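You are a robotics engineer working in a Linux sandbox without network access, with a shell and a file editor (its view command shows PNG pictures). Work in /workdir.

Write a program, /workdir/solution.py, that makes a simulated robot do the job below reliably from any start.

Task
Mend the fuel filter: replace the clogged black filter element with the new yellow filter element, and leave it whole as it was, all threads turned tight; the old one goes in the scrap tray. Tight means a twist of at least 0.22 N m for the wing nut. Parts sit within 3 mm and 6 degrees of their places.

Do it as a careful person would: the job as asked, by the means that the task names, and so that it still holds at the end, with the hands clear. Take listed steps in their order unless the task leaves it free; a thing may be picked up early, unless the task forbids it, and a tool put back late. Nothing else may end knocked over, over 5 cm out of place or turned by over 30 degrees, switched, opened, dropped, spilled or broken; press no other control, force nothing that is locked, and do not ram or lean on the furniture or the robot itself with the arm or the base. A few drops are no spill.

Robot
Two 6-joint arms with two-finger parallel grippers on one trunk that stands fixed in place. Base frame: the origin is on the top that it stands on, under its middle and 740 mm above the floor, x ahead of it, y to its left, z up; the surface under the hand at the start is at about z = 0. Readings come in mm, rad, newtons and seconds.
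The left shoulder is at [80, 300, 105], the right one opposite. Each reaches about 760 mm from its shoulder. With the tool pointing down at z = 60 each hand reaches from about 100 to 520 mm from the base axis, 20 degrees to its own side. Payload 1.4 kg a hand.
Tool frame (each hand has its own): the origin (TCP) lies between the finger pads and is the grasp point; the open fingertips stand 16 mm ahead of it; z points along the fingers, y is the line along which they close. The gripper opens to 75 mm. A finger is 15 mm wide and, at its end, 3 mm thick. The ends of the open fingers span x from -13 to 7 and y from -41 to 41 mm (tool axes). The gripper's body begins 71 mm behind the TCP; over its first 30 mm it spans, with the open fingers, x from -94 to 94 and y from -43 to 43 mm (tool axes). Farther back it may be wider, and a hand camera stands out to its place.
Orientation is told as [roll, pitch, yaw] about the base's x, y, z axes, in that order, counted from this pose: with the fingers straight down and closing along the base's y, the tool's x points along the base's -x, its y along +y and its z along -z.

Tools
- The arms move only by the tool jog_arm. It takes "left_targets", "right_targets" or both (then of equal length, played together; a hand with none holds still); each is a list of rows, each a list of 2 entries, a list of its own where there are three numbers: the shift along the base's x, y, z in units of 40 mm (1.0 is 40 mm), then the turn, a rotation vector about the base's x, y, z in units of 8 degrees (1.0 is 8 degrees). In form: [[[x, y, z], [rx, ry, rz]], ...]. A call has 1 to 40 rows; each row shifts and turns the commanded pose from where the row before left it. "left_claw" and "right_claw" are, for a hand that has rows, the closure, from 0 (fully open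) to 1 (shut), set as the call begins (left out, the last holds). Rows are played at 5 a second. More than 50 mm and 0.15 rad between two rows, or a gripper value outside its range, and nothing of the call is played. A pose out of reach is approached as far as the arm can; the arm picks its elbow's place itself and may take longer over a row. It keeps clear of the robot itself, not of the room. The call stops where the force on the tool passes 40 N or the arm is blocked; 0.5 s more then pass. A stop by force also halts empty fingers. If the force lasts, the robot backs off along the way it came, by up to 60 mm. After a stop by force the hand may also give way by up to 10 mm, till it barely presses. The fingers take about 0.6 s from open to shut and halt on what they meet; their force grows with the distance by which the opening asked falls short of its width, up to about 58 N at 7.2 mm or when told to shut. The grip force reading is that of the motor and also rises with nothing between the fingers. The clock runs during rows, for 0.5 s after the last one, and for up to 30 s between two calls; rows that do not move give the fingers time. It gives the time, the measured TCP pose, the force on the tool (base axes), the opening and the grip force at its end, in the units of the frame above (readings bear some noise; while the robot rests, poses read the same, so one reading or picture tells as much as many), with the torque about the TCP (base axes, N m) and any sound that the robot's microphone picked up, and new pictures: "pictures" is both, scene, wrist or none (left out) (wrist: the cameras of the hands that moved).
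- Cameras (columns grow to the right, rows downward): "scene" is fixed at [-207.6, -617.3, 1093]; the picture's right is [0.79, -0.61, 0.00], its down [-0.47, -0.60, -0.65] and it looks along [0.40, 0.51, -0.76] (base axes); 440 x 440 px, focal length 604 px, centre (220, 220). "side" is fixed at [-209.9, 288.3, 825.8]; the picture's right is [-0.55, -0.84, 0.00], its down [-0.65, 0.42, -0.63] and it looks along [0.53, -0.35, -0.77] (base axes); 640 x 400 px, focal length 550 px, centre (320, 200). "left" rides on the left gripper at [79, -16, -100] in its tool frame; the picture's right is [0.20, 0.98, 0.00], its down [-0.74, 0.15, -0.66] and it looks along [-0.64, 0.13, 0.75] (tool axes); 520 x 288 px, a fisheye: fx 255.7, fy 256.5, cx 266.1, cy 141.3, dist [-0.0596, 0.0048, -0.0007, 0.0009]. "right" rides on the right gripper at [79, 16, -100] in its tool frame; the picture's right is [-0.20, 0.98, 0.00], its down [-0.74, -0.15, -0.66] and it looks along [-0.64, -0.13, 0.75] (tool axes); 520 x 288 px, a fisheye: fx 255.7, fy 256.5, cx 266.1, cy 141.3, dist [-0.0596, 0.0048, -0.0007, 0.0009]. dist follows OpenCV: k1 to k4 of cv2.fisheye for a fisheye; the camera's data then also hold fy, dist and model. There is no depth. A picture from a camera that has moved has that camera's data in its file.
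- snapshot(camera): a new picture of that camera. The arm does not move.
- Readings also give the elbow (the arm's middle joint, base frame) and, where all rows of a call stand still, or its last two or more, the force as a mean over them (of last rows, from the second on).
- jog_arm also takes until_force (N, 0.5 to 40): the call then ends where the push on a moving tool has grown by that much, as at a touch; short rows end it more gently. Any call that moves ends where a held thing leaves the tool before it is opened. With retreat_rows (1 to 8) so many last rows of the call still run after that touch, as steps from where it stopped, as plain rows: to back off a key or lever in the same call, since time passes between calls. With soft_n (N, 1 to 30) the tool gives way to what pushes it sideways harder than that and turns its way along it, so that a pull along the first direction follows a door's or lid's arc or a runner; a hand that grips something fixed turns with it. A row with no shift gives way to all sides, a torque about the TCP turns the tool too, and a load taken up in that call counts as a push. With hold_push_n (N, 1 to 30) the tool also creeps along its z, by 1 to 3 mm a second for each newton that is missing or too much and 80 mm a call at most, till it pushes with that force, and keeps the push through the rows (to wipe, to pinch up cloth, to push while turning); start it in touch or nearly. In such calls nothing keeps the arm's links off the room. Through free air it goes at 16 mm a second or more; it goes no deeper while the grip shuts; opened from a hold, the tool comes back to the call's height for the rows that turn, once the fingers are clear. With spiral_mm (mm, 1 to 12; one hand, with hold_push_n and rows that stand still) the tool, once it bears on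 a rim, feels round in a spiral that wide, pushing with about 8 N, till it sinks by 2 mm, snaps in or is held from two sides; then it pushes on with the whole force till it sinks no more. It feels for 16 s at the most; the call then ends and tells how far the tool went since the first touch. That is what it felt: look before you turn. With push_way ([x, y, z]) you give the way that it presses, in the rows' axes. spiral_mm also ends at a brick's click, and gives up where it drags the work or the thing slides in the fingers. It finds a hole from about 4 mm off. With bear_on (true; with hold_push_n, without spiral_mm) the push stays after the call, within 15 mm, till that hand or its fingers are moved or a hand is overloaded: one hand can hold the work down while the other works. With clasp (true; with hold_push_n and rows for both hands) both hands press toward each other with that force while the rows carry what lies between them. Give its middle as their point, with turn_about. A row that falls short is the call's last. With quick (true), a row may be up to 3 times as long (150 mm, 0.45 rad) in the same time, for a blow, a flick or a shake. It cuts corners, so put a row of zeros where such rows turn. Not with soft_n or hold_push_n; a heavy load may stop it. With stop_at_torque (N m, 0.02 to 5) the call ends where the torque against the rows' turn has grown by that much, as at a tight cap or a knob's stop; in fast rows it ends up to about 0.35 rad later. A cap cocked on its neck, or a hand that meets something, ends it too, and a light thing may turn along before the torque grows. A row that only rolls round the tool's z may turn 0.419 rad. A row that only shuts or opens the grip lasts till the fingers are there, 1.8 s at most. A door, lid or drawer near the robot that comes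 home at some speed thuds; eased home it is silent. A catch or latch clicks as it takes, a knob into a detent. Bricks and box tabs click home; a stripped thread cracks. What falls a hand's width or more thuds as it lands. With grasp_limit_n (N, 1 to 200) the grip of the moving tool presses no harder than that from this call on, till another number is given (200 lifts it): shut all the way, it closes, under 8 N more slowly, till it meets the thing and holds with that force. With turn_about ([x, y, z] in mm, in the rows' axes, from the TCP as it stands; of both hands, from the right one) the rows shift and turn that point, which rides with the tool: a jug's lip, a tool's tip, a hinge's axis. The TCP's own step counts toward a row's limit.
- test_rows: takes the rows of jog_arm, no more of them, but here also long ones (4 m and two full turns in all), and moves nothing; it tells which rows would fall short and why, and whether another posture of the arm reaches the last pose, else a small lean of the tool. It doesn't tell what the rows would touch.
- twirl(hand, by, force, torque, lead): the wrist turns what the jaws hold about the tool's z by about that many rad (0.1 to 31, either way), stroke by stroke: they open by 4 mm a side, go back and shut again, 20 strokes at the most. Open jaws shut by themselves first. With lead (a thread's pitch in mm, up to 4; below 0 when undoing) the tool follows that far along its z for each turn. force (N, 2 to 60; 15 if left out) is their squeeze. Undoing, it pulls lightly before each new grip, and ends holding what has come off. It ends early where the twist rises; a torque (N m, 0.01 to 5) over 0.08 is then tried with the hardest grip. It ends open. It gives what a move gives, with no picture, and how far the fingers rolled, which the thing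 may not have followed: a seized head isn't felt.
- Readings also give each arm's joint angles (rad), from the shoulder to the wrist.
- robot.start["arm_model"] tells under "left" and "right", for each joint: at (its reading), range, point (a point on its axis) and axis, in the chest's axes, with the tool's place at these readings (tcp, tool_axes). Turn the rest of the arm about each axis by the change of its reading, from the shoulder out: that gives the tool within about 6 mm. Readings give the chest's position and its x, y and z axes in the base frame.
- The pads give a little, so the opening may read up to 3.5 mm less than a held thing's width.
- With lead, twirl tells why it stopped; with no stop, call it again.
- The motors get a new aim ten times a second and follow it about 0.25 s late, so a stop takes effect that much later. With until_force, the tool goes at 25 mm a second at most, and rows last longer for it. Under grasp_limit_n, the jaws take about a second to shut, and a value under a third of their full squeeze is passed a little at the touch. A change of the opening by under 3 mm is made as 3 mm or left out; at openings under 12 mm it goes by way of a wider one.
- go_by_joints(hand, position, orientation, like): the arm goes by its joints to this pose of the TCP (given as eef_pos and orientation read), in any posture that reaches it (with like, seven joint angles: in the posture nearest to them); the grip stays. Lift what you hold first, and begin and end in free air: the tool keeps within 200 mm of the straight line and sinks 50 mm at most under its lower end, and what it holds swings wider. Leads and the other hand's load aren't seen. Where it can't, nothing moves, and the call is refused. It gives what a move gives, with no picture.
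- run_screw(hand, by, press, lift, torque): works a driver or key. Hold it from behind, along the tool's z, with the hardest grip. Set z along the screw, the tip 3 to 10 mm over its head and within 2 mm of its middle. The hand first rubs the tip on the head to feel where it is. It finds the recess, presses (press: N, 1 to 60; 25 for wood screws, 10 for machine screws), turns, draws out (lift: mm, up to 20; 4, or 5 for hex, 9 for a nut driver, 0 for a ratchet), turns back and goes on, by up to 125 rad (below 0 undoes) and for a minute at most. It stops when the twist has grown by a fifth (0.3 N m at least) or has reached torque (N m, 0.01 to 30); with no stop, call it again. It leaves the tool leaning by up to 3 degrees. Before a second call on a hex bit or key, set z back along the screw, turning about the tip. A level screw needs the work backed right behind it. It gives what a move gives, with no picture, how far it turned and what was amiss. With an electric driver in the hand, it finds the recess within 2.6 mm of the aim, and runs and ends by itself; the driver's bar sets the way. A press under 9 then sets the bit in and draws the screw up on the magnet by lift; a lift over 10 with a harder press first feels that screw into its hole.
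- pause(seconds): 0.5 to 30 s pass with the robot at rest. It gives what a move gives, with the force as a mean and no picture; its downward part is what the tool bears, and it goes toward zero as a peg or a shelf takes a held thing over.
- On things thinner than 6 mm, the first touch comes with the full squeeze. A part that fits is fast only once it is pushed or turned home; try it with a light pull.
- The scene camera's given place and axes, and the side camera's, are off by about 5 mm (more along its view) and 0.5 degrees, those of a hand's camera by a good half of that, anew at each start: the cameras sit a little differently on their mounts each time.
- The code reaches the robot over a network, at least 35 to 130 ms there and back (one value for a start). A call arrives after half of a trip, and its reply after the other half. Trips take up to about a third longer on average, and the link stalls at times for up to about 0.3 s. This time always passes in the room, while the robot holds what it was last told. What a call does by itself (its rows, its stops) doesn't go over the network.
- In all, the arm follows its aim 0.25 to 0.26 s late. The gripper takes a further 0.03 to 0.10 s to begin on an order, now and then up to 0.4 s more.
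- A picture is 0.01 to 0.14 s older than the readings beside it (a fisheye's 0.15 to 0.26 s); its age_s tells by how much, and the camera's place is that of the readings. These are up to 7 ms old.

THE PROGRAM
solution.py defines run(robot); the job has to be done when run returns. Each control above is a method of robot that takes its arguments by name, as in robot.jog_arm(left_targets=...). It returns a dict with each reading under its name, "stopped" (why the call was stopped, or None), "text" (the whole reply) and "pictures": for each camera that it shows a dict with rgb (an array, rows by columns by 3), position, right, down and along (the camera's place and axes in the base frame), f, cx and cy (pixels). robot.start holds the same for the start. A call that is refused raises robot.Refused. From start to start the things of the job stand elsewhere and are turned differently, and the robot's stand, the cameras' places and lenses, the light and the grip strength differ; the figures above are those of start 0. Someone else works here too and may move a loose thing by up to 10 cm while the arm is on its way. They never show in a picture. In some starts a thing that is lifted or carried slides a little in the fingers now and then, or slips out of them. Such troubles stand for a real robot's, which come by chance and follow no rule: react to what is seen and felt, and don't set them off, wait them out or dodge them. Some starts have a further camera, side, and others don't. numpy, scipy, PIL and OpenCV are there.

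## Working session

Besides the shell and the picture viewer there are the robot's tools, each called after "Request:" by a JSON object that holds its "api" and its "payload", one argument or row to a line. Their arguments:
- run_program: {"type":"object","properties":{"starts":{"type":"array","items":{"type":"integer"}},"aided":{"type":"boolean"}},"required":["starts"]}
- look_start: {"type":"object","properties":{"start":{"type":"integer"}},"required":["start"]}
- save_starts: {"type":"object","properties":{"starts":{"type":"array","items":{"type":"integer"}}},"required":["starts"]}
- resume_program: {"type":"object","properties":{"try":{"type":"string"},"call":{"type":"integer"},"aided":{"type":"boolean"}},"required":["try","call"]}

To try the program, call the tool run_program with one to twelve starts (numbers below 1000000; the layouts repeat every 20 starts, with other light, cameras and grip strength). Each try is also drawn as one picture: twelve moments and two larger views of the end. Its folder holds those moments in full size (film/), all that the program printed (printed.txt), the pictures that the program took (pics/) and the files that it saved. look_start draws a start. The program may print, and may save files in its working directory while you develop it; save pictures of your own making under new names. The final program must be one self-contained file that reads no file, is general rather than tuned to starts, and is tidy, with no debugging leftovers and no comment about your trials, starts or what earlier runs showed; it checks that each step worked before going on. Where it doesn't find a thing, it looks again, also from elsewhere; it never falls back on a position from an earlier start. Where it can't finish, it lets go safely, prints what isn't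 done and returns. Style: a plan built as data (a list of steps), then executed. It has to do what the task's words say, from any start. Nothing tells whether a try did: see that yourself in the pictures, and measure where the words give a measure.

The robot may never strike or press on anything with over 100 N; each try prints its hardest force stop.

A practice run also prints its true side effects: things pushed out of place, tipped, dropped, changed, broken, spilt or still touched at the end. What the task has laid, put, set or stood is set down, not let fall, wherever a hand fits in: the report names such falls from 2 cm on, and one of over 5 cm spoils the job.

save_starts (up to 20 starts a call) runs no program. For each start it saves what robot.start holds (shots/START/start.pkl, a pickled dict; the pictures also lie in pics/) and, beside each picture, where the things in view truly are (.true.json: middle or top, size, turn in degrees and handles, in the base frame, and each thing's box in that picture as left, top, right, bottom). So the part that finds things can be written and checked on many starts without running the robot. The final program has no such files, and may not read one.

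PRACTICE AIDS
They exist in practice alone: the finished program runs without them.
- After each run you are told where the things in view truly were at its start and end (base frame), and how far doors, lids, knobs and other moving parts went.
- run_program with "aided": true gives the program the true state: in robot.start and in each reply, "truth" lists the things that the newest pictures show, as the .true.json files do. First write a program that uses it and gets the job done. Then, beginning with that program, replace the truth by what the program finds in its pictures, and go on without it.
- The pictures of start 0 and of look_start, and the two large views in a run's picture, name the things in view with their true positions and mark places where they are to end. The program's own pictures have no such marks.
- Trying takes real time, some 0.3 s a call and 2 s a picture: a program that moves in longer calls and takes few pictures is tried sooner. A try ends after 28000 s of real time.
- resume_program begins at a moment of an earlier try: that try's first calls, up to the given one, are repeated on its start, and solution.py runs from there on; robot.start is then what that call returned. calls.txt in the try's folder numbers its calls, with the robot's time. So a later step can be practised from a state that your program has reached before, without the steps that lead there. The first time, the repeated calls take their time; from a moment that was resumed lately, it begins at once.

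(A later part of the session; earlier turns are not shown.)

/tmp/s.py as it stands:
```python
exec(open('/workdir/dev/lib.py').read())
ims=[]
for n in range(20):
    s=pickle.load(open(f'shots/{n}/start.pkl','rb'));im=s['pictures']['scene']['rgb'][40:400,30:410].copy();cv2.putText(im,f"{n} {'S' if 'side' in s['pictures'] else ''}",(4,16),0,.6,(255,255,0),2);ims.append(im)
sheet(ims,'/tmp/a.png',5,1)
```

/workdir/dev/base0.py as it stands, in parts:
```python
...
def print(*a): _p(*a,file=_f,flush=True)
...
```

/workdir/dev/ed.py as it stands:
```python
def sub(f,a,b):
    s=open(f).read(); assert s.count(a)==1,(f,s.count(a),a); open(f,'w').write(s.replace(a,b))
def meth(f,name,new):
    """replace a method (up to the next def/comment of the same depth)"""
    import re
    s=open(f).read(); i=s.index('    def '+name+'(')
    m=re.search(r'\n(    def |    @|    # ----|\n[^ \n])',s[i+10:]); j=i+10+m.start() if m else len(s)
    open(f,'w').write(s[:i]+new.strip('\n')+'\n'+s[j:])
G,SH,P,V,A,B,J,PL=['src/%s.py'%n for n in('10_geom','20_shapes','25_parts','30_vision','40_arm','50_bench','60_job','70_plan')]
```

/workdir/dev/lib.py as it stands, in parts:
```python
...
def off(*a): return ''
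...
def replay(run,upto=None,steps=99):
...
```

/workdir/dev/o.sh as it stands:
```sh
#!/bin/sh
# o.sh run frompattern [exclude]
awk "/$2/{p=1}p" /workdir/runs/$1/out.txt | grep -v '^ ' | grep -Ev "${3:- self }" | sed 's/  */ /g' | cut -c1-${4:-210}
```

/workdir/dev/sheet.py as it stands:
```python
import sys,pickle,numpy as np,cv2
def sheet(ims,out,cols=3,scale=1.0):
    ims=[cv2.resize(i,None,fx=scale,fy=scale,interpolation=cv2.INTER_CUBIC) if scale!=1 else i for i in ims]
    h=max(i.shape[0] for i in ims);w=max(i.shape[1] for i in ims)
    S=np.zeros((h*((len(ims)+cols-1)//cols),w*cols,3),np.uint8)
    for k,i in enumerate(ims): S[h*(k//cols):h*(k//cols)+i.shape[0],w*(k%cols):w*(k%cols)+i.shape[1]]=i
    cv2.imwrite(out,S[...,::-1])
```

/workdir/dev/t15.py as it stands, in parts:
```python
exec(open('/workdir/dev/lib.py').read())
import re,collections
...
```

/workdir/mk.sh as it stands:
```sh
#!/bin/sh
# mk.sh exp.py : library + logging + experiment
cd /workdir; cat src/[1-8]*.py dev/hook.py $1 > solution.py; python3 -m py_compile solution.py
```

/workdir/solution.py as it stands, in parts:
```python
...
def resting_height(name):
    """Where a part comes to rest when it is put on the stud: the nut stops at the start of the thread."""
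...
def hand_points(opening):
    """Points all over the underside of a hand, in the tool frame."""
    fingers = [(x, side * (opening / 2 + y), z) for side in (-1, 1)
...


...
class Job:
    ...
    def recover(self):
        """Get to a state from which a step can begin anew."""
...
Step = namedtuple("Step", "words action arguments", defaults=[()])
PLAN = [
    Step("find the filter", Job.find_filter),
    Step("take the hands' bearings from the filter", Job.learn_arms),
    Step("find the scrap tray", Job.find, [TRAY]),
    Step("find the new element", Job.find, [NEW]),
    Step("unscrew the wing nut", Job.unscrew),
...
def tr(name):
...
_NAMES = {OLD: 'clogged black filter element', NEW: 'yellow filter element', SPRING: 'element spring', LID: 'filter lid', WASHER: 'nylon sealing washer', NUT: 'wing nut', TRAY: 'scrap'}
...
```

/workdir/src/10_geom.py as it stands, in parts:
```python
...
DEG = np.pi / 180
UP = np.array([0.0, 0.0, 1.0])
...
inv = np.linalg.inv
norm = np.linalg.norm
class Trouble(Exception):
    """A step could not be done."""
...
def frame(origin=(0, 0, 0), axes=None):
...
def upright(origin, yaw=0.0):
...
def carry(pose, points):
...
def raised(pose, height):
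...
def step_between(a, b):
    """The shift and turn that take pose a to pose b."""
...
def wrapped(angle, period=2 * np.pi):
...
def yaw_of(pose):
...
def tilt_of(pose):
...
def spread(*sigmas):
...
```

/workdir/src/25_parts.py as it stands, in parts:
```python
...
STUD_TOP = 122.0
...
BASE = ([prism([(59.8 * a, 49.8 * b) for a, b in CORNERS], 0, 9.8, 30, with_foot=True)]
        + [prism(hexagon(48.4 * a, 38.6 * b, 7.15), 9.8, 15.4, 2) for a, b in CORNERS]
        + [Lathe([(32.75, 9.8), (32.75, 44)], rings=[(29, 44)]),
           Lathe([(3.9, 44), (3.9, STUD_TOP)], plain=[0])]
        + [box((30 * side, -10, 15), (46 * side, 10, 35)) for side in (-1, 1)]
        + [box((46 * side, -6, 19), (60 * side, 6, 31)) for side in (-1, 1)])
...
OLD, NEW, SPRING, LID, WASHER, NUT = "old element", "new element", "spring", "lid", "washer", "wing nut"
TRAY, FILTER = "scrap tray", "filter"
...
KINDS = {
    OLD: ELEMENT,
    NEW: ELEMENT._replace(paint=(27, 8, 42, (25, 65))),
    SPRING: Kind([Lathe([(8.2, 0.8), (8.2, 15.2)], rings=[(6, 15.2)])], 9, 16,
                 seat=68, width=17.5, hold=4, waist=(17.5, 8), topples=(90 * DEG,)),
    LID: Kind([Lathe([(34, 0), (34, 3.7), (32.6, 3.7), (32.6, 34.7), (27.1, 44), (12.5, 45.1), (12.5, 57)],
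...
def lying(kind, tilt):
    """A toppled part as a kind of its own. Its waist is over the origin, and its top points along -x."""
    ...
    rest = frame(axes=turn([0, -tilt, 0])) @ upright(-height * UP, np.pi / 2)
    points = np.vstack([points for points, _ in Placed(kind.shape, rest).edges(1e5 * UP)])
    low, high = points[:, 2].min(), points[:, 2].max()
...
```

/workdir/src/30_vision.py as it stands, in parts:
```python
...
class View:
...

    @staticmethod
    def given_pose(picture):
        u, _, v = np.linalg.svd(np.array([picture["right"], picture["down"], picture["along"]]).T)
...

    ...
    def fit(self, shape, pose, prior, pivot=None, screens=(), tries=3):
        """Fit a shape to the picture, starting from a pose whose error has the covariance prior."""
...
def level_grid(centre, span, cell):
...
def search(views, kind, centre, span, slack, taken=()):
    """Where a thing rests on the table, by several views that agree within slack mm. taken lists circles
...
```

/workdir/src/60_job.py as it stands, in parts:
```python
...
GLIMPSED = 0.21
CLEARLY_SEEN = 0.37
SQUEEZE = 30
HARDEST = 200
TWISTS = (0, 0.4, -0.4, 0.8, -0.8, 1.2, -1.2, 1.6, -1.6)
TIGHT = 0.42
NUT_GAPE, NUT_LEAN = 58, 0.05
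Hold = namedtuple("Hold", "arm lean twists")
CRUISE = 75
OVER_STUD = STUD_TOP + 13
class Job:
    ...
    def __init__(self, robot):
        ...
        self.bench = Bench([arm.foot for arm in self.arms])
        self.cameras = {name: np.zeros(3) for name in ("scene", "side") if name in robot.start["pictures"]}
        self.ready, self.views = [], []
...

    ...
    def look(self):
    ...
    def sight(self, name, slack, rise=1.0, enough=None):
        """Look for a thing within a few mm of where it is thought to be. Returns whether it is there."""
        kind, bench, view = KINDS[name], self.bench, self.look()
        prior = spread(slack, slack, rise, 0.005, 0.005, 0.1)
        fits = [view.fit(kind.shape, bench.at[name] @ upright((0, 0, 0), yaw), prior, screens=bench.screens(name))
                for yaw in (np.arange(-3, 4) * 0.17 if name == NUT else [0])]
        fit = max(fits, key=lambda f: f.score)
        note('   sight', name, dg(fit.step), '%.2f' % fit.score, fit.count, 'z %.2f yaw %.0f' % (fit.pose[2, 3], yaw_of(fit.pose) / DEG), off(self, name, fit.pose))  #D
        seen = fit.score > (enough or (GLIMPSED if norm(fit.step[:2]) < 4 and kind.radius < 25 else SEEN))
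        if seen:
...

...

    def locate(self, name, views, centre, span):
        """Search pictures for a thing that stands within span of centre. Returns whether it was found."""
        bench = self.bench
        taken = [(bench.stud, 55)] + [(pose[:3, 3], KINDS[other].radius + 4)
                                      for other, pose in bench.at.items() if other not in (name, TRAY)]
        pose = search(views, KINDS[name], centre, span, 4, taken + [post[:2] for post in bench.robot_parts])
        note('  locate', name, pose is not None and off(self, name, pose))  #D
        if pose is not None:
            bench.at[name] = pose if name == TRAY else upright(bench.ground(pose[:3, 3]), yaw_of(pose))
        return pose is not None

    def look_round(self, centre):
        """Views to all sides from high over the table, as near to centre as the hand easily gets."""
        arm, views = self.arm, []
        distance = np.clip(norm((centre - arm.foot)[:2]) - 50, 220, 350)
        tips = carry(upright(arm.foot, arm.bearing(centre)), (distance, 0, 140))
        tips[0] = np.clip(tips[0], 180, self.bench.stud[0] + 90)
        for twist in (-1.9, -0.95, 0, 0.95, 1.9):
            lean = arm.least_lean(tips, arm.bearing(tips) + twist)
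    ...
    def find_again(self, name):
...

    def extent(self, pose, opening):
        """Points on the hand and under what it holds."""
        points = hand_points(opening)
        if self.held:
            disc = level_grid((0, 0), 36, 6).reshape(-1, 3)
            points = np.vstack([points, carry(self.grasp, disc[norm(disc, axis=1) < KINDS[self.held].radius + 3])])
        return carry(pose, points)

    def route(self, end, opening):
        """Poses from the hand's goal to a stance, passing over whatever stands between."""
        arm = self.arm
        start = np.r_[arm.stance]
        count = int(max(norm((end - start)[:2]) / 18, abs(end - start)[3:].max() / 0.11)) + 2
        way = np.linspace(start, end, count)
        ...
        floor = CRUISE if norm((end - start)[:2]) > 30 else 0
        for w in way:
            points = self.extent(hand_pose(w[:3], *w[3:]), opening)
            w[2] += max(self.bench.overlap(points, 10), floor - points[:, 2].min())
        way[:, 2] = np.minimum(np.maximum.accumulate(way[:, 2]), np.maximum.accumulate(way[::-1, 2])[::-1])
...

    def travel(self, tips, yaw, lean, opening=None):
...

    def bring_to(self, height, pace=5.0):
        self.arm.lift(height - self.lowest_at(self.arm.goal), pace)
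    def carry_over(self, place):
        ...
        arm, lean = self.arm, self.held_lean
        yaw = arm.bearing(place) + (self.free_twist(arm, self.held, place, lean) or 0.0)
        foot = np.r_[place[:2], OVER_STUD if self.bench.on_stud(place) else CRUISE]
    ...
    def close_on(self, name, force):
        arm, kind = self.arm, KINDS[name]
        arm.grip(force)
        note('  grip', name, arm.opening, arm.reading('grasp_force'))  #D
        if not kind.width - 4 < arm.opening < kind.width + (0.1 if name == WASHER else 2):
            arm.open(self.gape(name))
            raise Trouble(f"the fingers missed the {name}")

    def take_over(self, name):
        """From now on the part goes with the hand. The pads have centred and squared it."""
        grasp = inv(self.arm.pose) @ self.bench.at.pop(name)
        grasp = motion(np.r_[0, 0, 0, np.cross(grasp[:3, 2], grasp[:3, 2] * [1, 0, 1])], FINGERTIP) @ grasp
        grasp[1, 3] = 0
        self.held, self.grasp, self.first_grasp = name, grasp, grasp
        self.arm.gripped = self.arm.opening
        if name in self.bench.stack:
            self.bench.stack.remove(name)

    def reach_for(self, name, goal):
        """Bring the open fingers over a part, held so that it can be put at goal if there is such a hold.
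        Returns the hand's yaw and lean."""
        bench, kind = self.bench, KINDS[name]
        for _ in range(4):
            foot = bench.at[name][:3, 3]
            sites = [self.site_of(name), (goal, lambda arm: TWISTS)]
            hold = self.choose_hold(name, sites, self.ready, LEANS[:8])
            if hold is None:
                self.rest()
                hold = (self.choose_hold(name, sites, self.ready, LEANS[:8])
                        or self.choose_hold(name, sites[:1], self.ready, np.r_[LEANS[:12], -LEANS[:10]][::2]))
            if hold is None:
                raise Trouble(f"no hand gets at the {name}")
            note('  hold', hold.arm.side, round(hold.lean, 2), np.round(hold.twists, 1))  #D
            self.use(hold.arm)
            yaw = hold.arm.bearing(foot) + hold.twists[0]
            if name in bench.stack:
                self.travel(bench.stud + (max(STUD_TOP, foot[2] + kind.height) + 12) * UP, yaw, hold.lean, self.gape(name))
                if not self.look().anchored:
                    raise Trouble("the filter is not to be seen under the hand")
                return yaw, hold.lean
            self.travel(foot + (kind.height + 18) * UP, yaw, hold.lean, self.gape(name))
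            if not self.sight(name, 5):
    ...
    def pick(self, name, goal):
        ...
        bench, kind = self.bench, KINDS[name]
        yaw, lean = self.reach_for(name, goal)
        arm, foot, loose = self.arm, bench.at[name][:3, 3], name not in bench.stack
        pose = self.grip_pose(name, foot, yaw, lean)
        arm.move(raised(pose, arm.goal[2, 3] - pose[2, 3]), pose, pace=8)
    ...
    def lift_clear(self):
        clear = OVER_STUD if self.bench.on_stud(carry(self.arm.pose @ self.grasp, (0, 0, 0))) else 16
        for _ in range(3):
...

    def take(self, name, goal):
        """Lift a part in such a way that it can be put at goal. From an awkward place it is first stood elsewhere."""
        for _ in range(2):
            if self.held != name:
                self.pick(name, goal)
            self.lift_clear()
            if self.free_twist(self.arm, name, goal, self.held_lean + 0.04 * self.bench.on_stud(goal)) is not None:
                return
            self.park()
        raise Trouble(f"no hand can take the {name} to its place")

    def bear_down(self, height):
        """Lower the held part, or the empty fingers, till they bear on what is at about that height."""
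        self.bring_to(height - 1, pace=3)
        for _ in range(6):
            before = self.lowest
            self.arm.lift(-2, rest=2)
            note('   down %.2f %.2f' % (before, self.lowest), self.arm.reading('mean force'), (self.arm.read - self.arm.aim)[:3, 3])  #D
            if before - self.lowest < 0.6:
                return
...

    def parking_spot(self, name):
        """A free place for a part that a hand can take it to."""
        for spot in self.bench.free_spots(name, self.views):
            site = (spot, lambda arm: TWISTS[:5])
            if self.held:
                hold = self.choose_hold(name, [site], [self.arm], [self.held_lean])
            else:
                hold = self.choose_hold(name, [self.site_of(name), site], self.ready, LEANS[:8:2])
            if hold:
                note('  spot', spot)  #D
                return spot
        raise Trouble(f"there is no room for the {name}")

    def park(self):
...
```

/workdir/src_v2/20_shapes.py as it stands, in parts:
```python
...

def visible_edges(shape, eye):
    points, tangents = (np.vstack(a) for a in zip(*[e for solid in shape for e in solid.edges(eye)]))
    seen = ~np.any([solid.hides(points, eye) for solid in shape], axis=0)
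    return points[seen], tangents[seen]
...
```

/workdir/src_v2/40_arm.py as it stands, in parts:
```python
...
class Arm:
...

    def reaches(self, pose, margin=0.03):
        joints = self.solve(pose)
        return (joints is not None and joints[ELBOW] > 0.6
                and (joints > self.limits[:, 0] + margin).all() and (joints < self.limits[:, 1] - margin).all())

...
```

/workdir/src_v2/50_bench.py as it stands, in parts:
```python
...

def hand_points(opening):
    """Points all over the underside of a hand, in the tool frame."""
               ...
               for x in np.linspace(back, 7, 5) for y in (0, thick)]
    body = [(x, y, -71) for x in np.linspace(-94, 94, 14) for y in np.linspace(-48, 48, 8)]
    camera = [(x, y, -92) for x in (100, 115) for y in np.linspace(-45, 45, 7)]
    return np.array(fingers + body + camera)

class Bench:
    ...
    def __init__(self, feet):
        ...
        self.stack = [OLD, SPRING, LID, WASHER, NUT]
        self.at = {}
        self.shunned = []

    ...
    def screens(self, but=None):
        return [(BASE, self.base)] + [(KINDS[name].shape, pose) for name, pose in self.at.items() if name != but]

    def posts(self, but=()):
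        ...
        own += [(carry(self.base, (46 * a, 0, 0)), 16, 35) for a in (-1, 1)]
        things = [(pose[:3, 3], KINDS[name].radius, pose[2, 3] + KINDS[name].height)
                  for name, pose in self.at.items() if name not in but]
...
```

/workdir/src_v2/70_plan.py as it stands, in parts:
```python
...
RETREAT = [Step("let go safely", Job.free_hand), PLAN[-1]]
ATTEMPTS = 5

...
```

```bash
cd /workdir && cat > /tmp/e.py <<'E'
exec(open('dev/ed.py').read())
# bench
sub(B,"        self.at = {}\n","        self.kinds = dict(KINDS)\n        self.at = {}\n")
sub(B,"return [(BASE, self.base)] + [(KINDS[name].shape, pose) for name, pose in self.at.items() if name != but]",
      "return [(BASE, self.base)] + [(self.kinds[name].shape, pose) for name, pose in self.at.items() if name != but]")
sub(B,"KINDS[name].radius, pose[2, 3] + KINDS[name].height)","self.kinds[name].radius, pose[2, 3] + self.kinds[name].height)")
sub(SH,'''def visible_edges(shape, eye):
    points, tangents = (np.vstack(a) for a in zip(*[e for solid in shape for e in solid.edges(eye)]))
''','''def all_edges(shape, eye=1e5 * UP):
    return [np.vstack(a) for a in zip(*[edge for solid in shape for edge in solid.edges(eye)])]


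def visible_edges(shape, eye):
    points, tangents = all_edges(shape, eye)
''')
sub(P,"np.vstack([points for points, _ in Placed(kind.shape, rest).edges(1e5 * UP)])","carry(rest, all_edges(kind.shape)[0])")
sub(A,"joints[ELBOW] > 0.6\n","joints[ELBOW] > 0.5 + 2 * margin\n")
sub(A,"def reaches(self, pose, margin=0.03)","def reaches(self, pose, margin=0.04)")
# job
sub(J,"TWISTS = (0, 0.4, -0.4, 0.8, -0.8, 1.2, -1.2, 1.6, -1.6)","TWISTS = (0, 0.4, -0.4, 0.8, -0.8, 1.2, -1.2, 1.6, -1.6, 1.85, -1.85)\nSLANTS = [sign * lean for lean in (0.85, 0.78, 0.7, 0.62, 0.45, 0.3, 0.1) for sign in (1, -1)]")
sub(J,"        self.cameras = {name","        self.kinds = self.bench.kinds\n        self.cameras = {name")
sub(J,'''        kind, bench, view = KINDS[name], self.bench, self.look()
        prior = spread(slack, slack, rise, 0.005, 0.005, 0.1)
''','''        kind, bench, view = self.kinds[name], self.bench, self.look()
        slanted = abs(self.arm.stance[2]) > 0.6
        prior = spread(slack, slack, rise, 0.005, 0.005, 0.1) + slanted * spread(0, 0, 2.5, 0.02, 0.02, 0)
''')
meth(J,'locate','''
    def locate(self, name, views, centre, span):
        """Search pictures for a thing that stands or lies within span of centre. Returns whether it was found."""
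        bench, found = self.bench, []
        taken = [(bench.stud, 55)] + [post[:2] for post in bench.robot_parts]
        taken += [(pose[:3, 3], self.kinds[other].radius + 4)
                  for other, pose in bench.at.items() if other not in (name, TRAY)]
        for kind in [KINDS[name]] + [lying(KINDS[name], tilt) for tilt in KINDS[name].topples]:
            found.append((*search(views, kind, centre, span, 4, taken), kind))
            if found[-1][0] > BEYOND_DOUBT:
                break
        _, pose, kind = max(found, key=lambda result: result[0])
        note('  locate', name, round(kind.tilt / DEG), pose is not None and off(self, name, pose @ kind.rest))  #D
        if pose is not None:
            bench.at[name] = pose if name == TRAY else upright(bench.ground(pose[:3, 3]), yaw_of(pose))
            self.kinds[name] = kind
        return pose is not None
''')
sub(J,"CLEARLY_SEEN = 0.37\n","CLEARLY_SEEN = 0.37\nBEYOND_DOUBT = 0.5\n")
sub(J,"off(self, name, fit.pose))  #D\n        seen","off(self, name, fit.pose @ kind.rest))  #D\n        seen")
meth(J,'extent','''
    def extent(self, pose, opening):
        """Points on the hand and on what it holds."""
        points = hand_points(opening)
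        if self.held:
            kind, disc = KINDS[self.held], level_grid((0, 0), 36, 6).reshape(-1, 3)
            part = np.vstack([disc[norm(disc, axis=1) < kind.radius + 3], all_edges(kind.shape)[0][::4]])
            points = np.vstack([points, carry(self.grasp, part)])
        return carry(pose, points)
''')
sub(J,'''        for w in way:
            w[4] = arm.least_lean(w[:3], w[3], w[4]) or w[4]
''','')
sub(J,'''        arm = self.arm
        start = np.r_[arm.stance]
''','''        start = np.r_[self.arm.stance]
''')
s=open(J).read()
i=s.index("    @staticmethod\n    def grip_pose"); j=s.index("    def bring_to")
s=s[:i]+'''    def grip_pose(self, name, foot, yaw, lean):
        kind, corner = self.kinds[name], 7 * np.sin(abs(lean))
        if not kind.tilt:
            return hand_pose(foot + (kind.hold + corner) * UP, yaw, lean)
        tips = (7 * np.sin(lean), 0, max(kind.hold - 7 * np.cos(lean), 2 + corner))
        return hand_pose(carry(upright(foot, yaw), tips), yaw, lean)

    def gape(self, name):
        return min(self.kinds[name].width + 26, FULL_OPENING)

    def free_twist(self, arm, name, site, lean):
        """The least twist of the hand with which it can take or leave a part at a site, or None.
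        While the part is not yet in the hand, there has to be room to spare."""
        bench, foot, period = self.bench, site.foot, self.kinds[name].period
        gap, margin = (4.5, 0.0) if self.held else (7, 0.05)
        rise = (OVER_STUD if bench.on_stud(foot) else CRUISE + 5) - foot[2]
        cramped = any(norm((foot - centre)[:2]) < 200 + 100 * abs(lean) for centre, _, _ in bench.robot_parts)
        twists = TWISTS
        if period and site.yaw is not None:
            yaws = site.yaw + np.pi * (lean < 0) + np.arange(0, 6, period)
            twists = sorted(wrapped(yaws - arm.bearing(foot)), key=abs)
        for twist in twists:
            pose = self.grip_pose(name, foot, arm.bearing(foot) + twist, lean)
            points = carry(pose, hand_points(self.gape(name)))
            if not bench.on_stud(foot) and bench.overlap(points, gap, [name] + [TRAY] * int(bench.in_tray(foot))):
                continue
            if not self.held and points[:, 2].min() < foot[2] + 1:
                continue
            if arm.reaches(pose, margin) and arm.reaches(raised(pose, rise), margin):
                if not cramped or arm.keeps_off_robot(raised(pose, rise), frame((-gap, 0, -gap)) @ pose):
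                    return twist
        return None

    def choose_hold(self, name, sites, arms, leans):
        """The arm, the lean and, for each site, the twist to hold a part with. None if there is no such hold."""
        best, least, tilt = None, np.inf, self.kinds[name].tilt
        for lean, arm in product(leans, arms):
            stretch = max(norm((site.foot - arm.foot)[:2]) for site in sites)
            cost = abs(abs(lean) - tilt / 2) * (1 + tilt) + 0.07 * (arm is not self.arm) + 0.003 * max(stretch - 420, 0)
            twists = []
            for site in sites:
                if cost < least:
                    twists.append(self.free_twist(arm, name, site, lean))
                    cost += np.inf if twists[-1] is None else 0.3 * abs(twists[-1])
            if cost < least:
                best, least = Hold(arm, lean, twists), cost
        return best

    def site_of(self, name):
        return Site(self.bench.at[name][:3, 3], yaw_of(self.bench.at[name]))

    def hold_for(self, name, goal):
        """A hold with which a part can be put at goal, or else any hold. A toppled part is held at a slant."""
        sites, toppled = [self.site_of(name), Site(goal)], self.kinds[name].tilt
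        hold = not toppled and self.choose_hold(name, sites, self.ready, LEANS[:8])
        if not hold:
            self.rest()
            hold = (not toppled and self.choose_hold(name, sites, self.ready, LEANS[:8])
                    or self.choose_hold(name, sites[:1], self.ready, SLANTS if toppled else SLANTS[::-1]))
        if not hold:
            raise Trouble(f"no hand gets at the {name}")
        note('  hold', hold.arm.side, round(hold.lean, 2), np.round(hold.twists, 1))  #D
        return hold

    # ---- taking and leaving

    @property
    def held_lean(self):
        """The lean of the hand at which the held part stands upright, or as nearly so as the table lets it."""
        lean = np.arctan2(-self.grasp[0, 2], -self.grasp[2, 2])
        while abs(lean) > 0.65:
            pose = hand_pose((0, 0, 0), 0, lean)
            if carry(pose, hand_points(0)[-BODY_POINTS:])[:, 2].min() > self.lowest_at(pose) + 2:
                break
            lean *= 0.98
        return lean

    @property
    def held_foot(self):
        return (self.arm.pose @ self.grasp)[:3, 3]

    @property
    def lowest(self):
        """The height of the held part's foot, or of the empty fingertips."""
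        return self.lowest_at(self.arm.pose)

    def lowest_at(self, pose):
        if not self.held:
            return carry(pose, FINGERTIP)[2] - 7 * abs(pose[2, 0])
        part = pose @ self.grasp
        return part[2, 3] if tilt_of(part) < 0.1 else carry(part, all_edges(KINDS[self.held].shape)[0])[:, 2].min()

'''+s[j:]
s=s.replace("hand_points(0)[-BODY_POINTS:]","HAND_BODY")
open(J,'w').write(s)
sub(B,'''def hand_points(opening):''','''HAND_BODY = ([(x, y, -71) for x in np.linspace(-94, 94, 14) for y in np.linspace(-48, 48, 8)]
             + [(x, y, -92) for x in (100, 115) for y in np.linspace(-45, 45, 7)])


def hand_points(opening):''')
sub(B,'''    body = [(x, y, -71) for x in np.linspace(-94, 94, 14) for y in np.linspace(-48, 48, 8)]
    camera = [(x, y, -92) for x in (100, 115) for y in np.linspace(-45, 45, 7)]
    return np.array(fingers + body + camera)''','''    return np.array(fingers + HAND_BODY)''')
sub(J,"SLANTS = [sign * lean for lean in (0.85, 0.78, 0.7, 0.62, 0.45, 0.3, 0.1) for sign in (1, -1)]","SLANTS = [sign * lean for lean in (0.85, 0.78, 0.7, 0.62, 0.5, 0.38, 0.26, 0.15, 0.05) for sign in (-1, 1)]")
sub(J,'Hold = namedtuple("Hold", "arm lean twists")\n','Site = namedtuple("Site", "foot yaw", defaults=[None])\nHold = namedtuple("Hold", "arm lean twists")\n')
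sub(J,"self.free_twist(arm, self.held, place, lean)","self.free_twist(arm, self.held, Site(place), lean)")
sub(J,"arm, kind = self.arm, KINDS[name]\n        arm.grip(force)","arm, kind = self.arm, self.kinds[name]\n        arm.grip(force)")
sub(J,"grasp = inv(self.arm.pose) @ self.bench.at.pop(name)\n","grasp = inv(self.arm.pose) @ self.bench.at.pop(name) @ self.kinds[name].rest\n")
sub(J,"        self.arm.gripped = self.arm.opening\n","        self.kinds[name] = KINDS[name]\n        self.arm.gripped = self.arm.opening\n")
meth(J,'reach_for','''
    def reach_for(self, name, goal):
        """Bring the open fingers before a part, and see that it is there. Returns the hand's yaw and lean."""
        bench = self.bench
        for _ in range(4):
            kind, foot = self.kinds[name], bench.at[name][:3, 3]
            arm, lean, twists = self.hold_for(name, goal)
            self.use(arm)
            yaw = arm.bearing(foot) + twists[0]
            if name in bench.stack:
                self.travel(bench.stud + (max(STUD_TOP, foot[2] + kind.height) + 12) * UP, yaw, lean, self.gape(name))
                if not self.look().anchored:
                    raise Trouble("the filter is not to be seen under the hand")
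                return yaw, lean
            before = bench.at[name] = upright(foot, yaw + np.pi * (lean < 0))
            tips = carry(self.grip_pose(name, foot, yaw, lean), FINGERTIP - (kind.height - kind.hold + 18) * UP)
            self.travel(tips, yaw, lean, self.gape(name))
            if not self.sight(name, 5):
                self.find_again(name)
            elif norm(bench.at[name][:3, 3] - foot) < 10:
                return yaw + bool(kind.period) * step_between(before, bench.at[name])[5], lean
        raise Trouble(f"the {name} is not where it was seen")
''')
sub(J,'''        bench, kind = self.bench, KINDS[name]
        yaw, lean = self.reach_for(name, goal)
''','''        yaw, lean = self.reach_for(name, goal)
        bench, kind = self.bench, self.kinds[name]
''')
sub(J,"self.bench.on_stud(carry(self.arm.pose @ self.grasp, (0, 0, 0)))","self.bench.on_stud(self.held_foot)")
meth(J,'take','''
    def take(self, name, goal):
        """Lift a part in such a way that it can be put at goal. One that has toppled or is in an awkward place
        is first stood elsewhere; one that has slid to the fingertips is put back and taken anew."""
        bench = self.bench
        for _ in range(4):
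            if self.held != name:
                self.pick(name, goal)
            self.lift_clear()
            toppled = tilt_of(self.arm.pose @ self.grasp) > 0.5
            slid = carry(inv(self.grasp), FINGERTIP)[2] > KINDS[name].hold + 7
            if slid and not toppled and self.lowest < 30:
                self.set_down(bench.ground(self.held_foot))
            elif toppled or self.free_twist(self.arm, name, Site(goal), self.held_lean) is None:
                self.park()
            else:
                return
        raise Trouble(f"no hand can take the {name} to its place")
''')
sub(J,"        arm.open(self.gape(name))\n        arm.lift(KINDS","        arm.open(arm.opening + 27)\n        arm.lift(KINDS")
meth(J,'parking_spot','''
    def parking_spot(self, name):
        """A free place for a part that a hand can take it to."""
        for spot in self.bench.free_spots(name, self.views):
            if self.held:
                hold = self.choose_hold(name, [Site(spot)], [self.arm], [self.held_lean])
            else:
                hold = self.choose_hold(name, [self.site_of(name), Site(spot)], self.ready, LEANS[:8:2])
            if hold and (abs(hold.twists[-1]) < 1 or hold.lean < 0):
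                note('  spot', spot, round(hold.lean, 2), hold.twists)  #D
                return spot
        raise Trouble(f"there is no room for the {name}")
''')
sub(PL,"ATTEMPTS = 5","ATTEMPTS = 6")
E
python3 /tmp/e.py && ./mk.sh && cat > /tmp/a.py <<'E'
exec(open('dev/lib.py').read())
import time
class Q(Replay):
    pass
job=replay('022_start42',None,4)
print(job.bench.at.keys(),[a.side for a in job.ready])
job.bench.stack=[];[job.bench.at.pop(n) for n in(OLD,SPRING,LID,WASHER,NUT,NEW)]
job.rest=lambda:None
note=lambda *a:None
rng=np.random.default_rng(0)
for name in (NEW,LID,NUT,SPRING):
  for tilt in KINDS[name].topples:
    k=lying(KINDS[name],tilt);print(name,round(tilt/DEG),'r %.0f h %.0f hold %.1f'%(k.radius,k.height,k.hold))
    for i in range(8):
        a=rng.uniform(.5,3.3);p=job.bench.stud+rng.uniform(110,200)*np.array([np.cos(a),np.sin(a),0])
        job.held=None;job.kinds[name]=k;job.bench.at[name]=upright(p,rng.uniform(0,6.28))
        t=time.time()
        try:
            arm,lean,tw=job.hold_for(name,job.bench.stud);job.arm=arm
            yaw=arm.bearing(p)+tw[0];at=upright(p,yaw+np.pi*(lean<0));job.bench.at.pop(name)
            job.grasp=inv(job.grip_pose(name,p,yaw,lean))@at@k.rest;job.held=name;job.kinds[name]=KINDS[name]
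            hl=job.held_lean;s=job.parking_spot(name)
            print('  ',p[:2].round(),arm.side,lean,round(tw[0],1),'-> %.2f'%hl,s[:2].round(),job.free_twist(arm,name,Site(s),hl),'left %.0f'%(tilt_of(hand_pose((0,0,0),0,hl)@job.grasp)/DEG),'%.1fs'%(time.time()-t))
        except Trouble as e: print('  ',p[:2].round(),e,'%.1fs'%(time.time()-t));job.bench.at.pop(name,0)
E
python3 /tmp/a.py
```

```text
dict_keys(['old element', 'spring', 'lid', 'washer', 'wing nut', 'scrap tray', 'new element']) ['right', 'left']
new element 90 r 37 h 54 hold 27.0
   [150.  81.] left -0.5 1.4 -> 0.89 [238. 114.] 0 left 10 0.3s
   [394.  74.] left 0.78 0.0 -> -0.79 [238. 114.] 1.6 left 0 0.3s
   [135. 121.] left -0.78 1.4 -> 0.79 [238. 114.] 0 left 0 0.3s
   [ 54. -16.] no hand gets at the new element 0.0s
   [128.   6.] left 0.78 -0.4 -> -0.79 [238. 114.] 1.6 left 0 0.2s
   [341. 136.] left 0.78 0.8 -> -0.79 [238. 114.] 1.6 left 0 0.3s
   [272. 123.] left 0.78 0.9 -> -0.79 [238. 114.] 1.6 left 0 0.3s
   [351. 107.] left -0.7 1.5 -> 0.87 [238. 114.] 0 left 0 0.3s
lid 137 r 43 h 74 hold 30.9
   [150.  94.] left 0.85 1.1 -> -1.01 [238. 114.] 1.85 left 31 0.3s
   [ 67. -39.] no hand gets at the lid 0.0s
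   [128.  74.] right 0.26 -0.5 -> -1.03 [238. 114.] 1.85 left 63 0.4s
   [110.  71.] right 0.5 0.5 -> -1.03 [238. 114.] 1.85 left 49 0.4s
   [184. 161.] no hand gets at the lid 0.0s
   [249. 140.] right 0.5 0.9 -> -1.03 [238. 114.] 1.85 left 49 0.4s
   [159.  96.] right -0.5 -2.0 -> 0.99 [238. 114.] -0.4 left 52 0.2s
   [109.  -1.] left 0.62 -1.0 -> -1.03 [238. 114.] 1.85 left 43 0.3s
lid 92 r 43 h 68 hold 33.2
   [375. 103.] left 0.78 -0.8 -> -0.83 [238. 114.] 1.6 left 0 0.3s
   [311. 153.] left 0.78 0.9 -> -0.83 [238. 114.] 1.6 left 0 0.3s
   [254. 102.] left -0.15 0.5 -> 0.95 [238. 114.] 0 left 29 0.3s
   [118.  32.] right 0.26 -1.1 -> -0.97 [238. 114.] 1.85 left 21 0.4s
   [230. 107.] right 0.78 -0.6 -> -0.83 [238. 114.] 1.85 left 0 0.4s
   [166.  96.] left 0.78 -1.0 -> -0.83 [238. 114.] 1.6 left 0 0.3s
   [333. 149.] left -0.05 -0.3 -> 0.98 [238. 114.] 0 left 33 0.4s
   [354.  98.] left 0.78 0.1 -> -0.83 [238. 114.] 1.6 left 0 0.3s
wing nut 90 r 21 h 18 hold 8.8
   [206. 173.] left -0.38 0.7 -> 0.81 [238.  99.] 0 left 22 0.3s
   [218. 144.] left 0.78 0.7 -> -0.79 [238.  99.] 1.6 left 0 0.3s
   [ 86. -23.] no hand gets at the wing nut 0.0s
   [188. 129.] left 0.5 -0.4 -> -0.81 [238.  99.] 1.6 left 15 0.3s
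   [222. 155.] left 0.78 -1.1 -> -0.79 [238.  99.] 1.6 left 0 0.3s
   [118. -17.] left 0.78 -0.3 -> -0.79 [238.  99.] 1.6 left 0 0.2s
   [ 41. -12.] no hand gets at the wing nut 0.0s
   [44. 23.] no hand gets at the wing nut 0.0s
wing nut 127 r 21 h 21 hold 6.0
   [358. 136.] left 0.78 -0.2 -> -0.82 [238.  99.] 1.6 left 36 0.2s
   [93. 30.] no hand gets at the wing nut 0.0s
   [60. 54.] no hand gets at the wing nut 0.0s
   [174. 115.] left 0.78 0.6 -> -0.82 [238.  99.] 1.6 left 36 0.2s
   [382.  81.] left 0.38 -1.8 -> -0.82 [238.  99.] 1.6 left 58 0.3s
   [384.  75.] left 0.38 0.7 -> -0.82 [238.  99.] 1.6 left 58 0.2s
   [102.  57.] left 0.15 1.0 -> -0.80 [238.  99.] 1.6 left 73 0.2s
   [382.  97.] left -0.5 -2.2 -> 0.81 [238.  99.] 0 left 52 0.2s
spring 90 r 11 h 16 hold 8.2
   [254. 127.] left 0.78 0.5 -> -0.74 [238.  99.] 1.6 left 3 0.3s
   [174.  96.] left 0.78 -0.6 -> -0.74 [238.  99.] 1.6 left 3 0.2s
   [109.  -1.] left 0.78 -0.9 -> -0.74 [238.  99.] 1.6 left 3 0.2s
   [280. 136.] left 0.78 1.0 -> -0.74 [238.  99.] 1.6 left 3 0.3s
   [89. 38.] left 0.78 0.1 -> -0.74 [238.  99.] 1.6 left 3 0.2s
   [222. 162.] right 0.78 -0.4 -> -0.74 [238.  99.] 1.6 left 3 0.4s
   [ 95. -27.] right -0.26 -1.1 -> 0.78 [238.  99.] -0.4 left 31 0.2s
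   [134. 134.] left 0.78 -1.1 -> -0.74 [238.  99.] 1.6 left 3 0.3s
```

```bash
cd /workdir && cat > /tmp/e.py <<'E'
exec(open('dev/ed.py').read())
sub(B,'''             + [(x, y, -92) for x in (100, 115) for y in np.linspace(-45, 45, 7)])''','''             + [(x, y, z) for x, z in ((100, -92), (115, -92), (-94, -101)) for y in np.linspace(-45, 45, 7)]
             + list(product((-45, 45), np.linspace(-45, 45, 7), range(-230, -100, 15))))''')
sub(B,"Points all over the underside of a hand","Points all over a hand")
E
python3 /tmp/e.py; cat > dev/e9.py <<'E'
# the test rig topples parts on purpose, to practise standing them up
_rng=np.random.default_rng()
def _topple(job,name):
    job.take(name,job.parking_spot(name));arm=job.arm
    spots=[s for s in job.bench.free_spots(name,job.views)][:150]
    for _ in range(200):
        s=spots[_rng.integers(len(spots))];yaw=arm.bearing(s)+_rng.uniform(-1.7,1.7)
        if arm.reaches(hand_pose(s+130*UP,yaw,1.05)) and arm.reaches(hand_pose(s+65*UP,yaw,1.05)) and not job.bench.overlap(job.extent(hand_pose(s+65*UP,yaw,1.05),75),15): break
    job.travel(s+65*UP,yaw,1.05)
    pose=arm.pose@job.grasp;arm.open(75);job.bench.at[name],job.held,job.lost=upright(pose[:3,3]),None,name
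    job.robot.snapshot(camera='scene');note('LANDED',name,tr(_NAMES[name]))
def _raise(job,name):
    job.recover()
    job.take(name,job.bench.stud+resting_height(name)*UP);job.park();note('STOOD',name,tr(_NAMES[name]))
PLAN[10:10]=[Step(f'{w} {n}',f,[n]) for n in ORDER for w,f in (('topple',_topple),('raise',_raise))]
ATTEMPTS=4
import builtins as _b
def note(*a): _b.print(f"[{len(LOG)}]", *a, file=_out, flush=True)
def print(*a): note('PRINT',*a)
E
sed -i '2i ORDER=(NEW,LID,NUT,SPRING)' dev/e9.py; ./mk.sh dev/e9.py; cat > dev/chk.sh <<'E'
#!/bin/sh
cd /tmp; python3 -c "
import importlib.util as u
s=u.spec_from_file_location('s','/workdir/solution.py'); m=u.module_from_spec(s); s.loader.exec_module(m); print('imports')"; python3 -m pyflakes /workdir/solution.py 2>/dev/null | head
E
chmod +x dev/chk.sh; dev/chk.sh
```

```text
imports
```

Request:
{"api": "run_program", "payload": {
  "starts": [11,2],
  "aided": true
}}

```text
start 11: the program ran to its end; ended at 1186 s after 562 calls; force stops 0; side effects: none; picture: runs/023_start11/film.png
truly, at the start (base frame, mm): yellow filter element middle [284.0, 160.0, 25.0], turned -119.0 degrees; filter lid middle [290.0, -50.0, 73.0], turned -88.0 degrees; nylon sealing washer middle [290.0, -50.0, 105.0], turned -88.0 degrees; wing nut middle [290.0, -50.0, 120.0], turned -88.0 degrees; scrap top [382.0, -183.0, 4.0], turned -76.0 degrees; pump barrel middle [376.0, -315.0, 36.0], turned -88.0 degrees; pump barrel middle [331.0, -316.0, 36.0], turned -88.0 degrees; delivery valve middle [377.0, -371.0, 23.0], turned -88.0 degrees; pump barrel middle [286.0, -317.0, 36.0], turned -88.0 degrees; delivery valve middle [332.0, -372.0, 23.0], turned -88.0 degrees; parts board middle [310.0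, -395.0, 22.0], turned -88.0 degrees; copper washer middle [379.0, -423.0, 21.0], turned -88.0 degrees; scrap tray middle [382.0, -183.0, 15.0], turned -76.0 degrees; delivery valve middle [287.0, -373.0, 23.0], turned -88.0 degrees; copper washer middle [334.0, -424.0, 21.0], turned -88.0 degrees; pump barrel middle [241.0, -319.0, 36.0], turned -88.0 degrees
truly, at the end (base frame, mm): yellow filter element middle [213.0, 130.0, 25.0], turned -34.0 degrees; element spring middle [247.0, 54.0, 8.0], turned -73.0 degrees; filter lid middle [170.0, 27.0, 29.0], turned -27.0 degrees; nylon sealing washer middle [290.0, 69.0, 4.0], turned -113.0 degrees; wing nut middle [241.0, 161.0, 9.0], turned -23.0 degrees; clogged black filter element middle [382.0, -183.0, 29.0], turned -116.0 degrees; scrap top [382.0, -183.0, 4.0], turned -76.0 degrees; pump barrel middle [241.0, -319.0, 36.0], turned -88.0 degrees; pump barrel middle [286.0, -317.0, 36.0], turned -88.0 degrees; pump barrel middle [331.0, -316.0, 36.0], turned -88.0 degrees; delivery valve middle [242.0, -375.0, 23.0], turned -88.0 degrees; delivery valve middle [287.0, -373.0, 23.0], turned -88.0 degrees; parts board middle [310.0, -395.0, 22.0], turned -88.0 degrees; delivery valve middle [332.0, -372.0, 23.0], turned -88.0 degrees; copper washer middle [244.0, -426.0, 21.0], turned -88.0 degrees; copper washer middle [289.0, -425.0, 21.0], turned -88.0 degrees

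start 2: the program ran to its end; ended at 737 s after 487 calls; force stops 0; side effects: none; picture: runs/023_start2/film.png
truly, at the start (base frame, mm): yellow filter element middle [165.0, 116.0, 25.0], turned 23.0 degrees; filter lid middle [248.0, -26.0, 73.0], turned -86.0 degrees; nylon sealing washer middle [248.0, -26.0, 105.0], turned -86.0 degrees; wing nut middle [248.0, -26.0, 120.0], turned -86.0 degrees; scrap top [231.0, -180.0, 4.0], turned -74.0 degrees; pump barrel middle [345.0, -286.0, 36.0], turned -86.0 degrees; delivery valve middle [349.0, -342.0, 23.0], turned -86.0 degrees; pump barrel middle [300.0, -290.0, 36.0], turned -86.0 degrees; delivery valve middle [304.0, -345.0, 23.0], turned -86.0 degrees; copper washer middle [352.0, -394.0, 21.0], turned -86.0 degrees; pump barrel middle [255.0, -293.0, 36.0], turned -86.0 degrees; parts board middle [283.0, -369.0, 22.0], turned -86.0 degrees; copper washer middle [307.0, -397.0, 21.0], turned -86.0 degrees; delivery valve middle [259.0, -349.0, 23.0], turned -86.0 degrees; valve spring middle [356.0, -444.0, 22.0], turned -86.0 degrees; copper washer middle [263.0, -401.0, 21.0], turned -86.0 degrees
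truly, at the end (base frame, mm): yellow filter element middle [97.0, 140.0, 25.0], turned -136.0 degrees; element spring middle [158.0, 49.0, 8.0], turned -93.0 degrees; filter lid middle [249.0, 171.0, 29.0], turned -60.0 degrees; nylon sealing washer middle [141.0, -9.0, 4.0], turned -68.0 degrees; wing nut middle [236.0, 80.0, 10.0], turned -137.0 degrees; clogged black filter element middle [231.0, -180.0, 29.0], turned -105.0 degrees; scrap top [231.0, -180.0, 4.0], turned -74.0 degrees; pump barrel middle [255.0, -293.0, 36.0], turned -86.0 degrees; pump barrel middle [300.0, -290.0, 36.0], turned -86.0 degrees; delivery valve middle [259.0, -349.0, 23.0], turned -86.0 degrees; pump barrel middle [210.0, -296.0, 36.0], turned -86.0 degrees; delivery valve middle [304.0, -345.0, 23.0], turned -86.0 degrees; copper washer middle [263.0, -401.0, 21.0], turned -86.0 degrees; parts board middle [283.0, -369.0, 22.0], turned -86.0 degrees; delivery valve middle [214.0, -352.0, 23.0], turned -86.0 degrees; copper washer middle [307.0, -397.0, 21.0], turned -86.0 degrees
```

```bash
cd /workdir && for s in 11 2; do echo == $s; awk '/STEP topple/{p=1}p' runs/023_start$s/out.txt | grep -E "LANDED|TROUBLE|locate|STOOD|hold |spot|PRINT [DN]|stopped|Error" | sed 's/  */ /g' | cut -c1-130 | uniq -f1; done
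```

```text
== 11
[252] spot [219.27 126.01 0. ] 0.05 [0, 0]
[252] hold left 0.05 [0 0]
[264] LANDED new element ([310.0, 143.0, 27.0], -141.0, 90)
[278] locate new element 90 err [-1.9 4.5 -0. ] tilt 90/90
[279] hold left 0.78 [-0.4]
[289] spot [219.27 126.01 0. ] -0.78 [1.6]
[300] hold left 0.25 [0 0]
[308] spot [219.27 126.01 0. ] 0.26 [0]
[320] STOOD new element ([217.0, 129.0, 25.0], -40.0, 0)
[324] spot [174.27 21.01 0. ] 0.05 [0, 0]
[328] hold left 0.05 [0 0]
[341] LANDED lid ([106.0, -103.0, 30.0], -171.0, 133)
[356] locate lid 137 err [ 0.1 -0.1 0.8] tilt 137/136
[360] hold right 0.5 [-0.]
[375] spot [114.27 81.01 0. ] -1.04 [-1.85]
[386] TROUBLE the lid does not stand where it was put
[401] locate lid 0 err [-0.2 0.5 -0.5] tilt 0/0
[412] hold left 0.3 [0 0]
[422] spot [174.27 21.01 0. ] 0.29 [0]
[433] STOOD lid ([170.0, 27.0, 29.0], -27.0, 0)
[436] spot [189.27 -68.99 0. ] 0.05 [np.float64(-0.46269021802014176), 0]
[441] hold left 0.05 [-0.5 0. ]
[459] LANDED wing nut ([259.0, 171.0, 9.0], 115.0, 90)
[473] locate wing nut 90 err [ 0. 1.8 -0.3] tilt 90/90
[475] hold left -0.5 [1.1]
[487] TROUBLE the fingers missed the wing nut
[493] hold left -0.5 [1.1]
[507] locate wing nut 90 err [-0.5 1.9 -0.2] tilt 90/90
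[512] hold left 0.78 [-1.4]
[519] >> ['stopped in row 2 (left hand): the held thing left the tool; the commanded pose is now the measured one']
[520] TROUBLE the fingers missed the wing nut
[530] hold left -0.78 [1.7]
[535] hold left -0.5 [1.]
[542] >> ['stopped in row 1 (left hand): the held thing left the tool; the commanded pose is now the measured one']
[543] TROUBLE the fingers missed the wing nut
[550] hold left -0.62 [1.2]
[558] >> ['stopped in row 1 (left hand): the held thing left the tool; the commanded pose is now the measured one']
[559] TROUBLE the fingers missed the wing nut
[562] PRINT Not done: raise wing nut; topple spring; raise spring; put the new element on the stud; put the spring on the stud; pu
== 2
[261] spot [ 99.17 132.97 0. ] 0.15 [0, 0]
[267] hold right 0.15 [0 0]
[281] LANDED new element ([326.0, 222.0, 27.0], 13.0, 90)
[296] locate new element 90 err [ 2.7 0.8 -0. ] tilt 90/90
[301] hold left 0.78 [-1.1]
[315] spot [ 99.17 132.97 0. ] -0.79 [-1.85]
[319] TROUBLE the left hand does not get to [ 93. 134. 94.]
[330] spot [ 99.17 147.97 0. ] -0.8 [-1.85]
[363] hold right 0.2 [0 0]
[365] TROUBLE the left hand does not get to [271. 343. 150.]
[418] hold right 0.2 [0 0]
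[420] TROUBLE the left hand does not get to [271. 343. 150.]
[473] hold right 0.2 [0 0]
[475] TROUBLE the left hand does not get to [271. 343. 150.]
[487] PRINT Not done: raise new element; topple lid; raise lid; topple wing nut; raise wing nut; topple spring; raise spring; put 
```

```bash
cd /workdir && dev/o.sh 023_start2 "\[301\]" " self |cand|down|PRINT" 330 | awk '/\[36[6-9]\]/{exit}1' | uniq -f1 | grep -v "would fall short" | head -40; dev/o.sh 023_start11 "\[475\]" " self |cand|PRINT|would fall" 170 | grep -E "sight|grip|settled|height" | head -24
```

```text
[301] hold left 0.78 [-1.1]
[303] sight new element [-0.67 -2.81 1.69 -0.65 -0.19 0. ] 0.58 201 z 1.69 yaw -77 err [ 1.9 -1.7 1.7] tilt 91/90
[307] settled [-0.02 -0.84 0.34]
[308] sight new element [ 0.06 0.15 0.35 -0.15 -0.01 1.7 ] 0.73 104 z 2.04 yaw -75 err [ 2. -1.8 2. ] tilt 90/90
[309] grip new element 52.6 27.3
[311] grasp [-0.03 0.15 0.07 -0. 0.98 -3.16] 0.14 [ -0.91 0.07 -11.32 -0. -0.63 1.06] 0.57 25.5 err [ 1.2 -1.7 2.2] tilt 90/90
[313] grasp [ 0.12 -0.11 -0.14 -0. 0.27 -0.18] 0.61 [ 0.14 -0.11 -0.16 -0. 0.29 -0.2 ] 0.61 0.0 err [ 1.4 -1.4 1.5] tilt 90/90
[315] spot [ 99.17 132.97 0. ] -0.79 [-1.85]
[318] >> ["left hand out of reach, approached as far as the arm can: row 34 (row 34: the arm would meet the robot's body; short by 6.0 mm and 0.052 rad)"]
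[319] >> ["left hand out of reach, approached as far as the arm can: row 2 (row 2: the arm would meet the robot's body; short by 12.0 mm and 0.122 rad)"]
[319] TROUBLE the left hand does not get to [ 93. 134. 94.]
[321] grasp [-0.15 -0.36 -0.21 -0.07 0.16 -1.69] 0.54 [-0.18 -0.39 -0.31 -0.08 0.23 -1.9 ] 0.54 0.2 err [2.7 2. 2.6] tilt 13/167
[330] spot [ 99.17 147.97 0. ] -0.8 [-1.85]
[332] >> ["left hand out of reach, approached as far as the arm can: row 2 (row 2: the arm would meet the robot's body; short by 9.0 mm and 0.087 rad)"]
[334] grasp [-0.42 -0.06 -0.38 -0.18 0.31 1.32] 0.59 [-0.47 -0.08 -0.55 -0.22 0.37 1.35] 0.59 0.1 err [3.2 2.1 3.2] tilt 1/179
[334] clutter 0.001
[338] grasp [-0.49 0. -0.25 -0.04 0.55 0.58] 0.57 [-0.51 -0. -0.38 -0.05 0.6 0.39] 0.56 0.2 err [3.8 1.2 3.3] tilt 1/179
[338] height -4.3
[342] sight new element [ 3.09 -1.05 -2.3 -2.02 -3.93 -0. ] 0.68 123 z -2.30 yaw -91 err [ 3.9 2.1 -2.4] tilt 4/180
[363] hold right 0.2 [0 0]
[364] >> ["left hand out of reach, approached as far as the arm can: row 6 (row 6: the arm would meet the robot's body; short by 9.0 mm and 0.105 rad)"]
[365] >> ["left hand out of reach, approached as far as the arm can: row 2 (row 2: the arm would meet the robot's body; short by 9.0 mm and 0.105 rad)"]
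[365] TROUBLE the left hand does not get to [271. 343. 150.]
[477] sight wing nut [-1.33 -2.05 -1.25 -0.04 0.06 -8.8 ] 0.43 140 z -1.25 yaw -158 err [-1.5 0.3 -1.5] tilt 90/90
[480] height -2.9
[482] sight wing nut [-0.77 1.25 -0.03 0. -0.03 15.36] 0.34 120 z -0.03 yaw -162 err [-2.4 1.7 -0.3] tilt 90/90
[484] settled [ 0.36 0.49 -0.29]
[485] sight wing nut [-0.38 0.34 -0.05 0.04 -0.06 0.85] 0.29 120 z -0.08 yaw -151 err [-2.6 1.5 -0.3] tilt 90/90
[486] grip wing nut 11.0 26.6
[495] sight wing nut [-17.31 2.22 0.03 -0.01 0.01 5.05] 0.30 111 z -0.04 yaw -117 err [-0.4 -0.8 -0.3] tilt 90/90
[514] sight wing nut [-1.81 -0.44 -0.31 -1.37 -0.29 1.85] 0.36 145 z -0.31 yaw -120 err [-2.7 1.8 -0.5] tilt 91/90
[517] settled [-0.1 0.79 0.39]
[518] sight wing nut [ 0.13 0.35 0.61 -0.07 0.85 0.65] 0.38 143 z 0.30 yaw -119 err [-2.4 2. 0.1] tilt 90/90
[519] grip wing nut 11.0 27.3
[532] sight wing nut [ 4.8 -14.83 0.8 -0.33 0.3 -8.76] 0.46 146 z 1.11 yaw -157 err [-2.2 0.9 0.9] tilt 90/90
[537] sight wing nut [ 0.02 -0.43 -0.53 0.01 -0.04 -5.69] 0.37 103 z 0.58 yaw -153 err [-2.1 0.2 0.3] tilt 90/90
[540] settled [ 0.44 -0.36 0.39]
[541] sight wing nut [ 0.67 -1.08 -0.18 0.01 -0.02 2.92] 0.33 120 z 0.40 yaw -150 err [-1.3 -1.1 0.2] tilt 90/90
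[542] grip wing nut 26.4 0.0
[552] sight wing nut [ 4.45 -6.5 -4.9 0.03 -0.45 6.65] 0.48 141 z -4.49 yaw -173 err [-3.4 0.7 -4.8] tilt 90/90
[556] settled [-0.19 -0.04 -2.42]
[557] sight wing nut [ 0.02 1.69 -2.42 -0.28 0.47 1.86] 0.42 139 z -6.92 yaw -171 err [-3.2 2.4 -7.1] tilt 91/90
[558] grip wing nut 14.8 14.8
```

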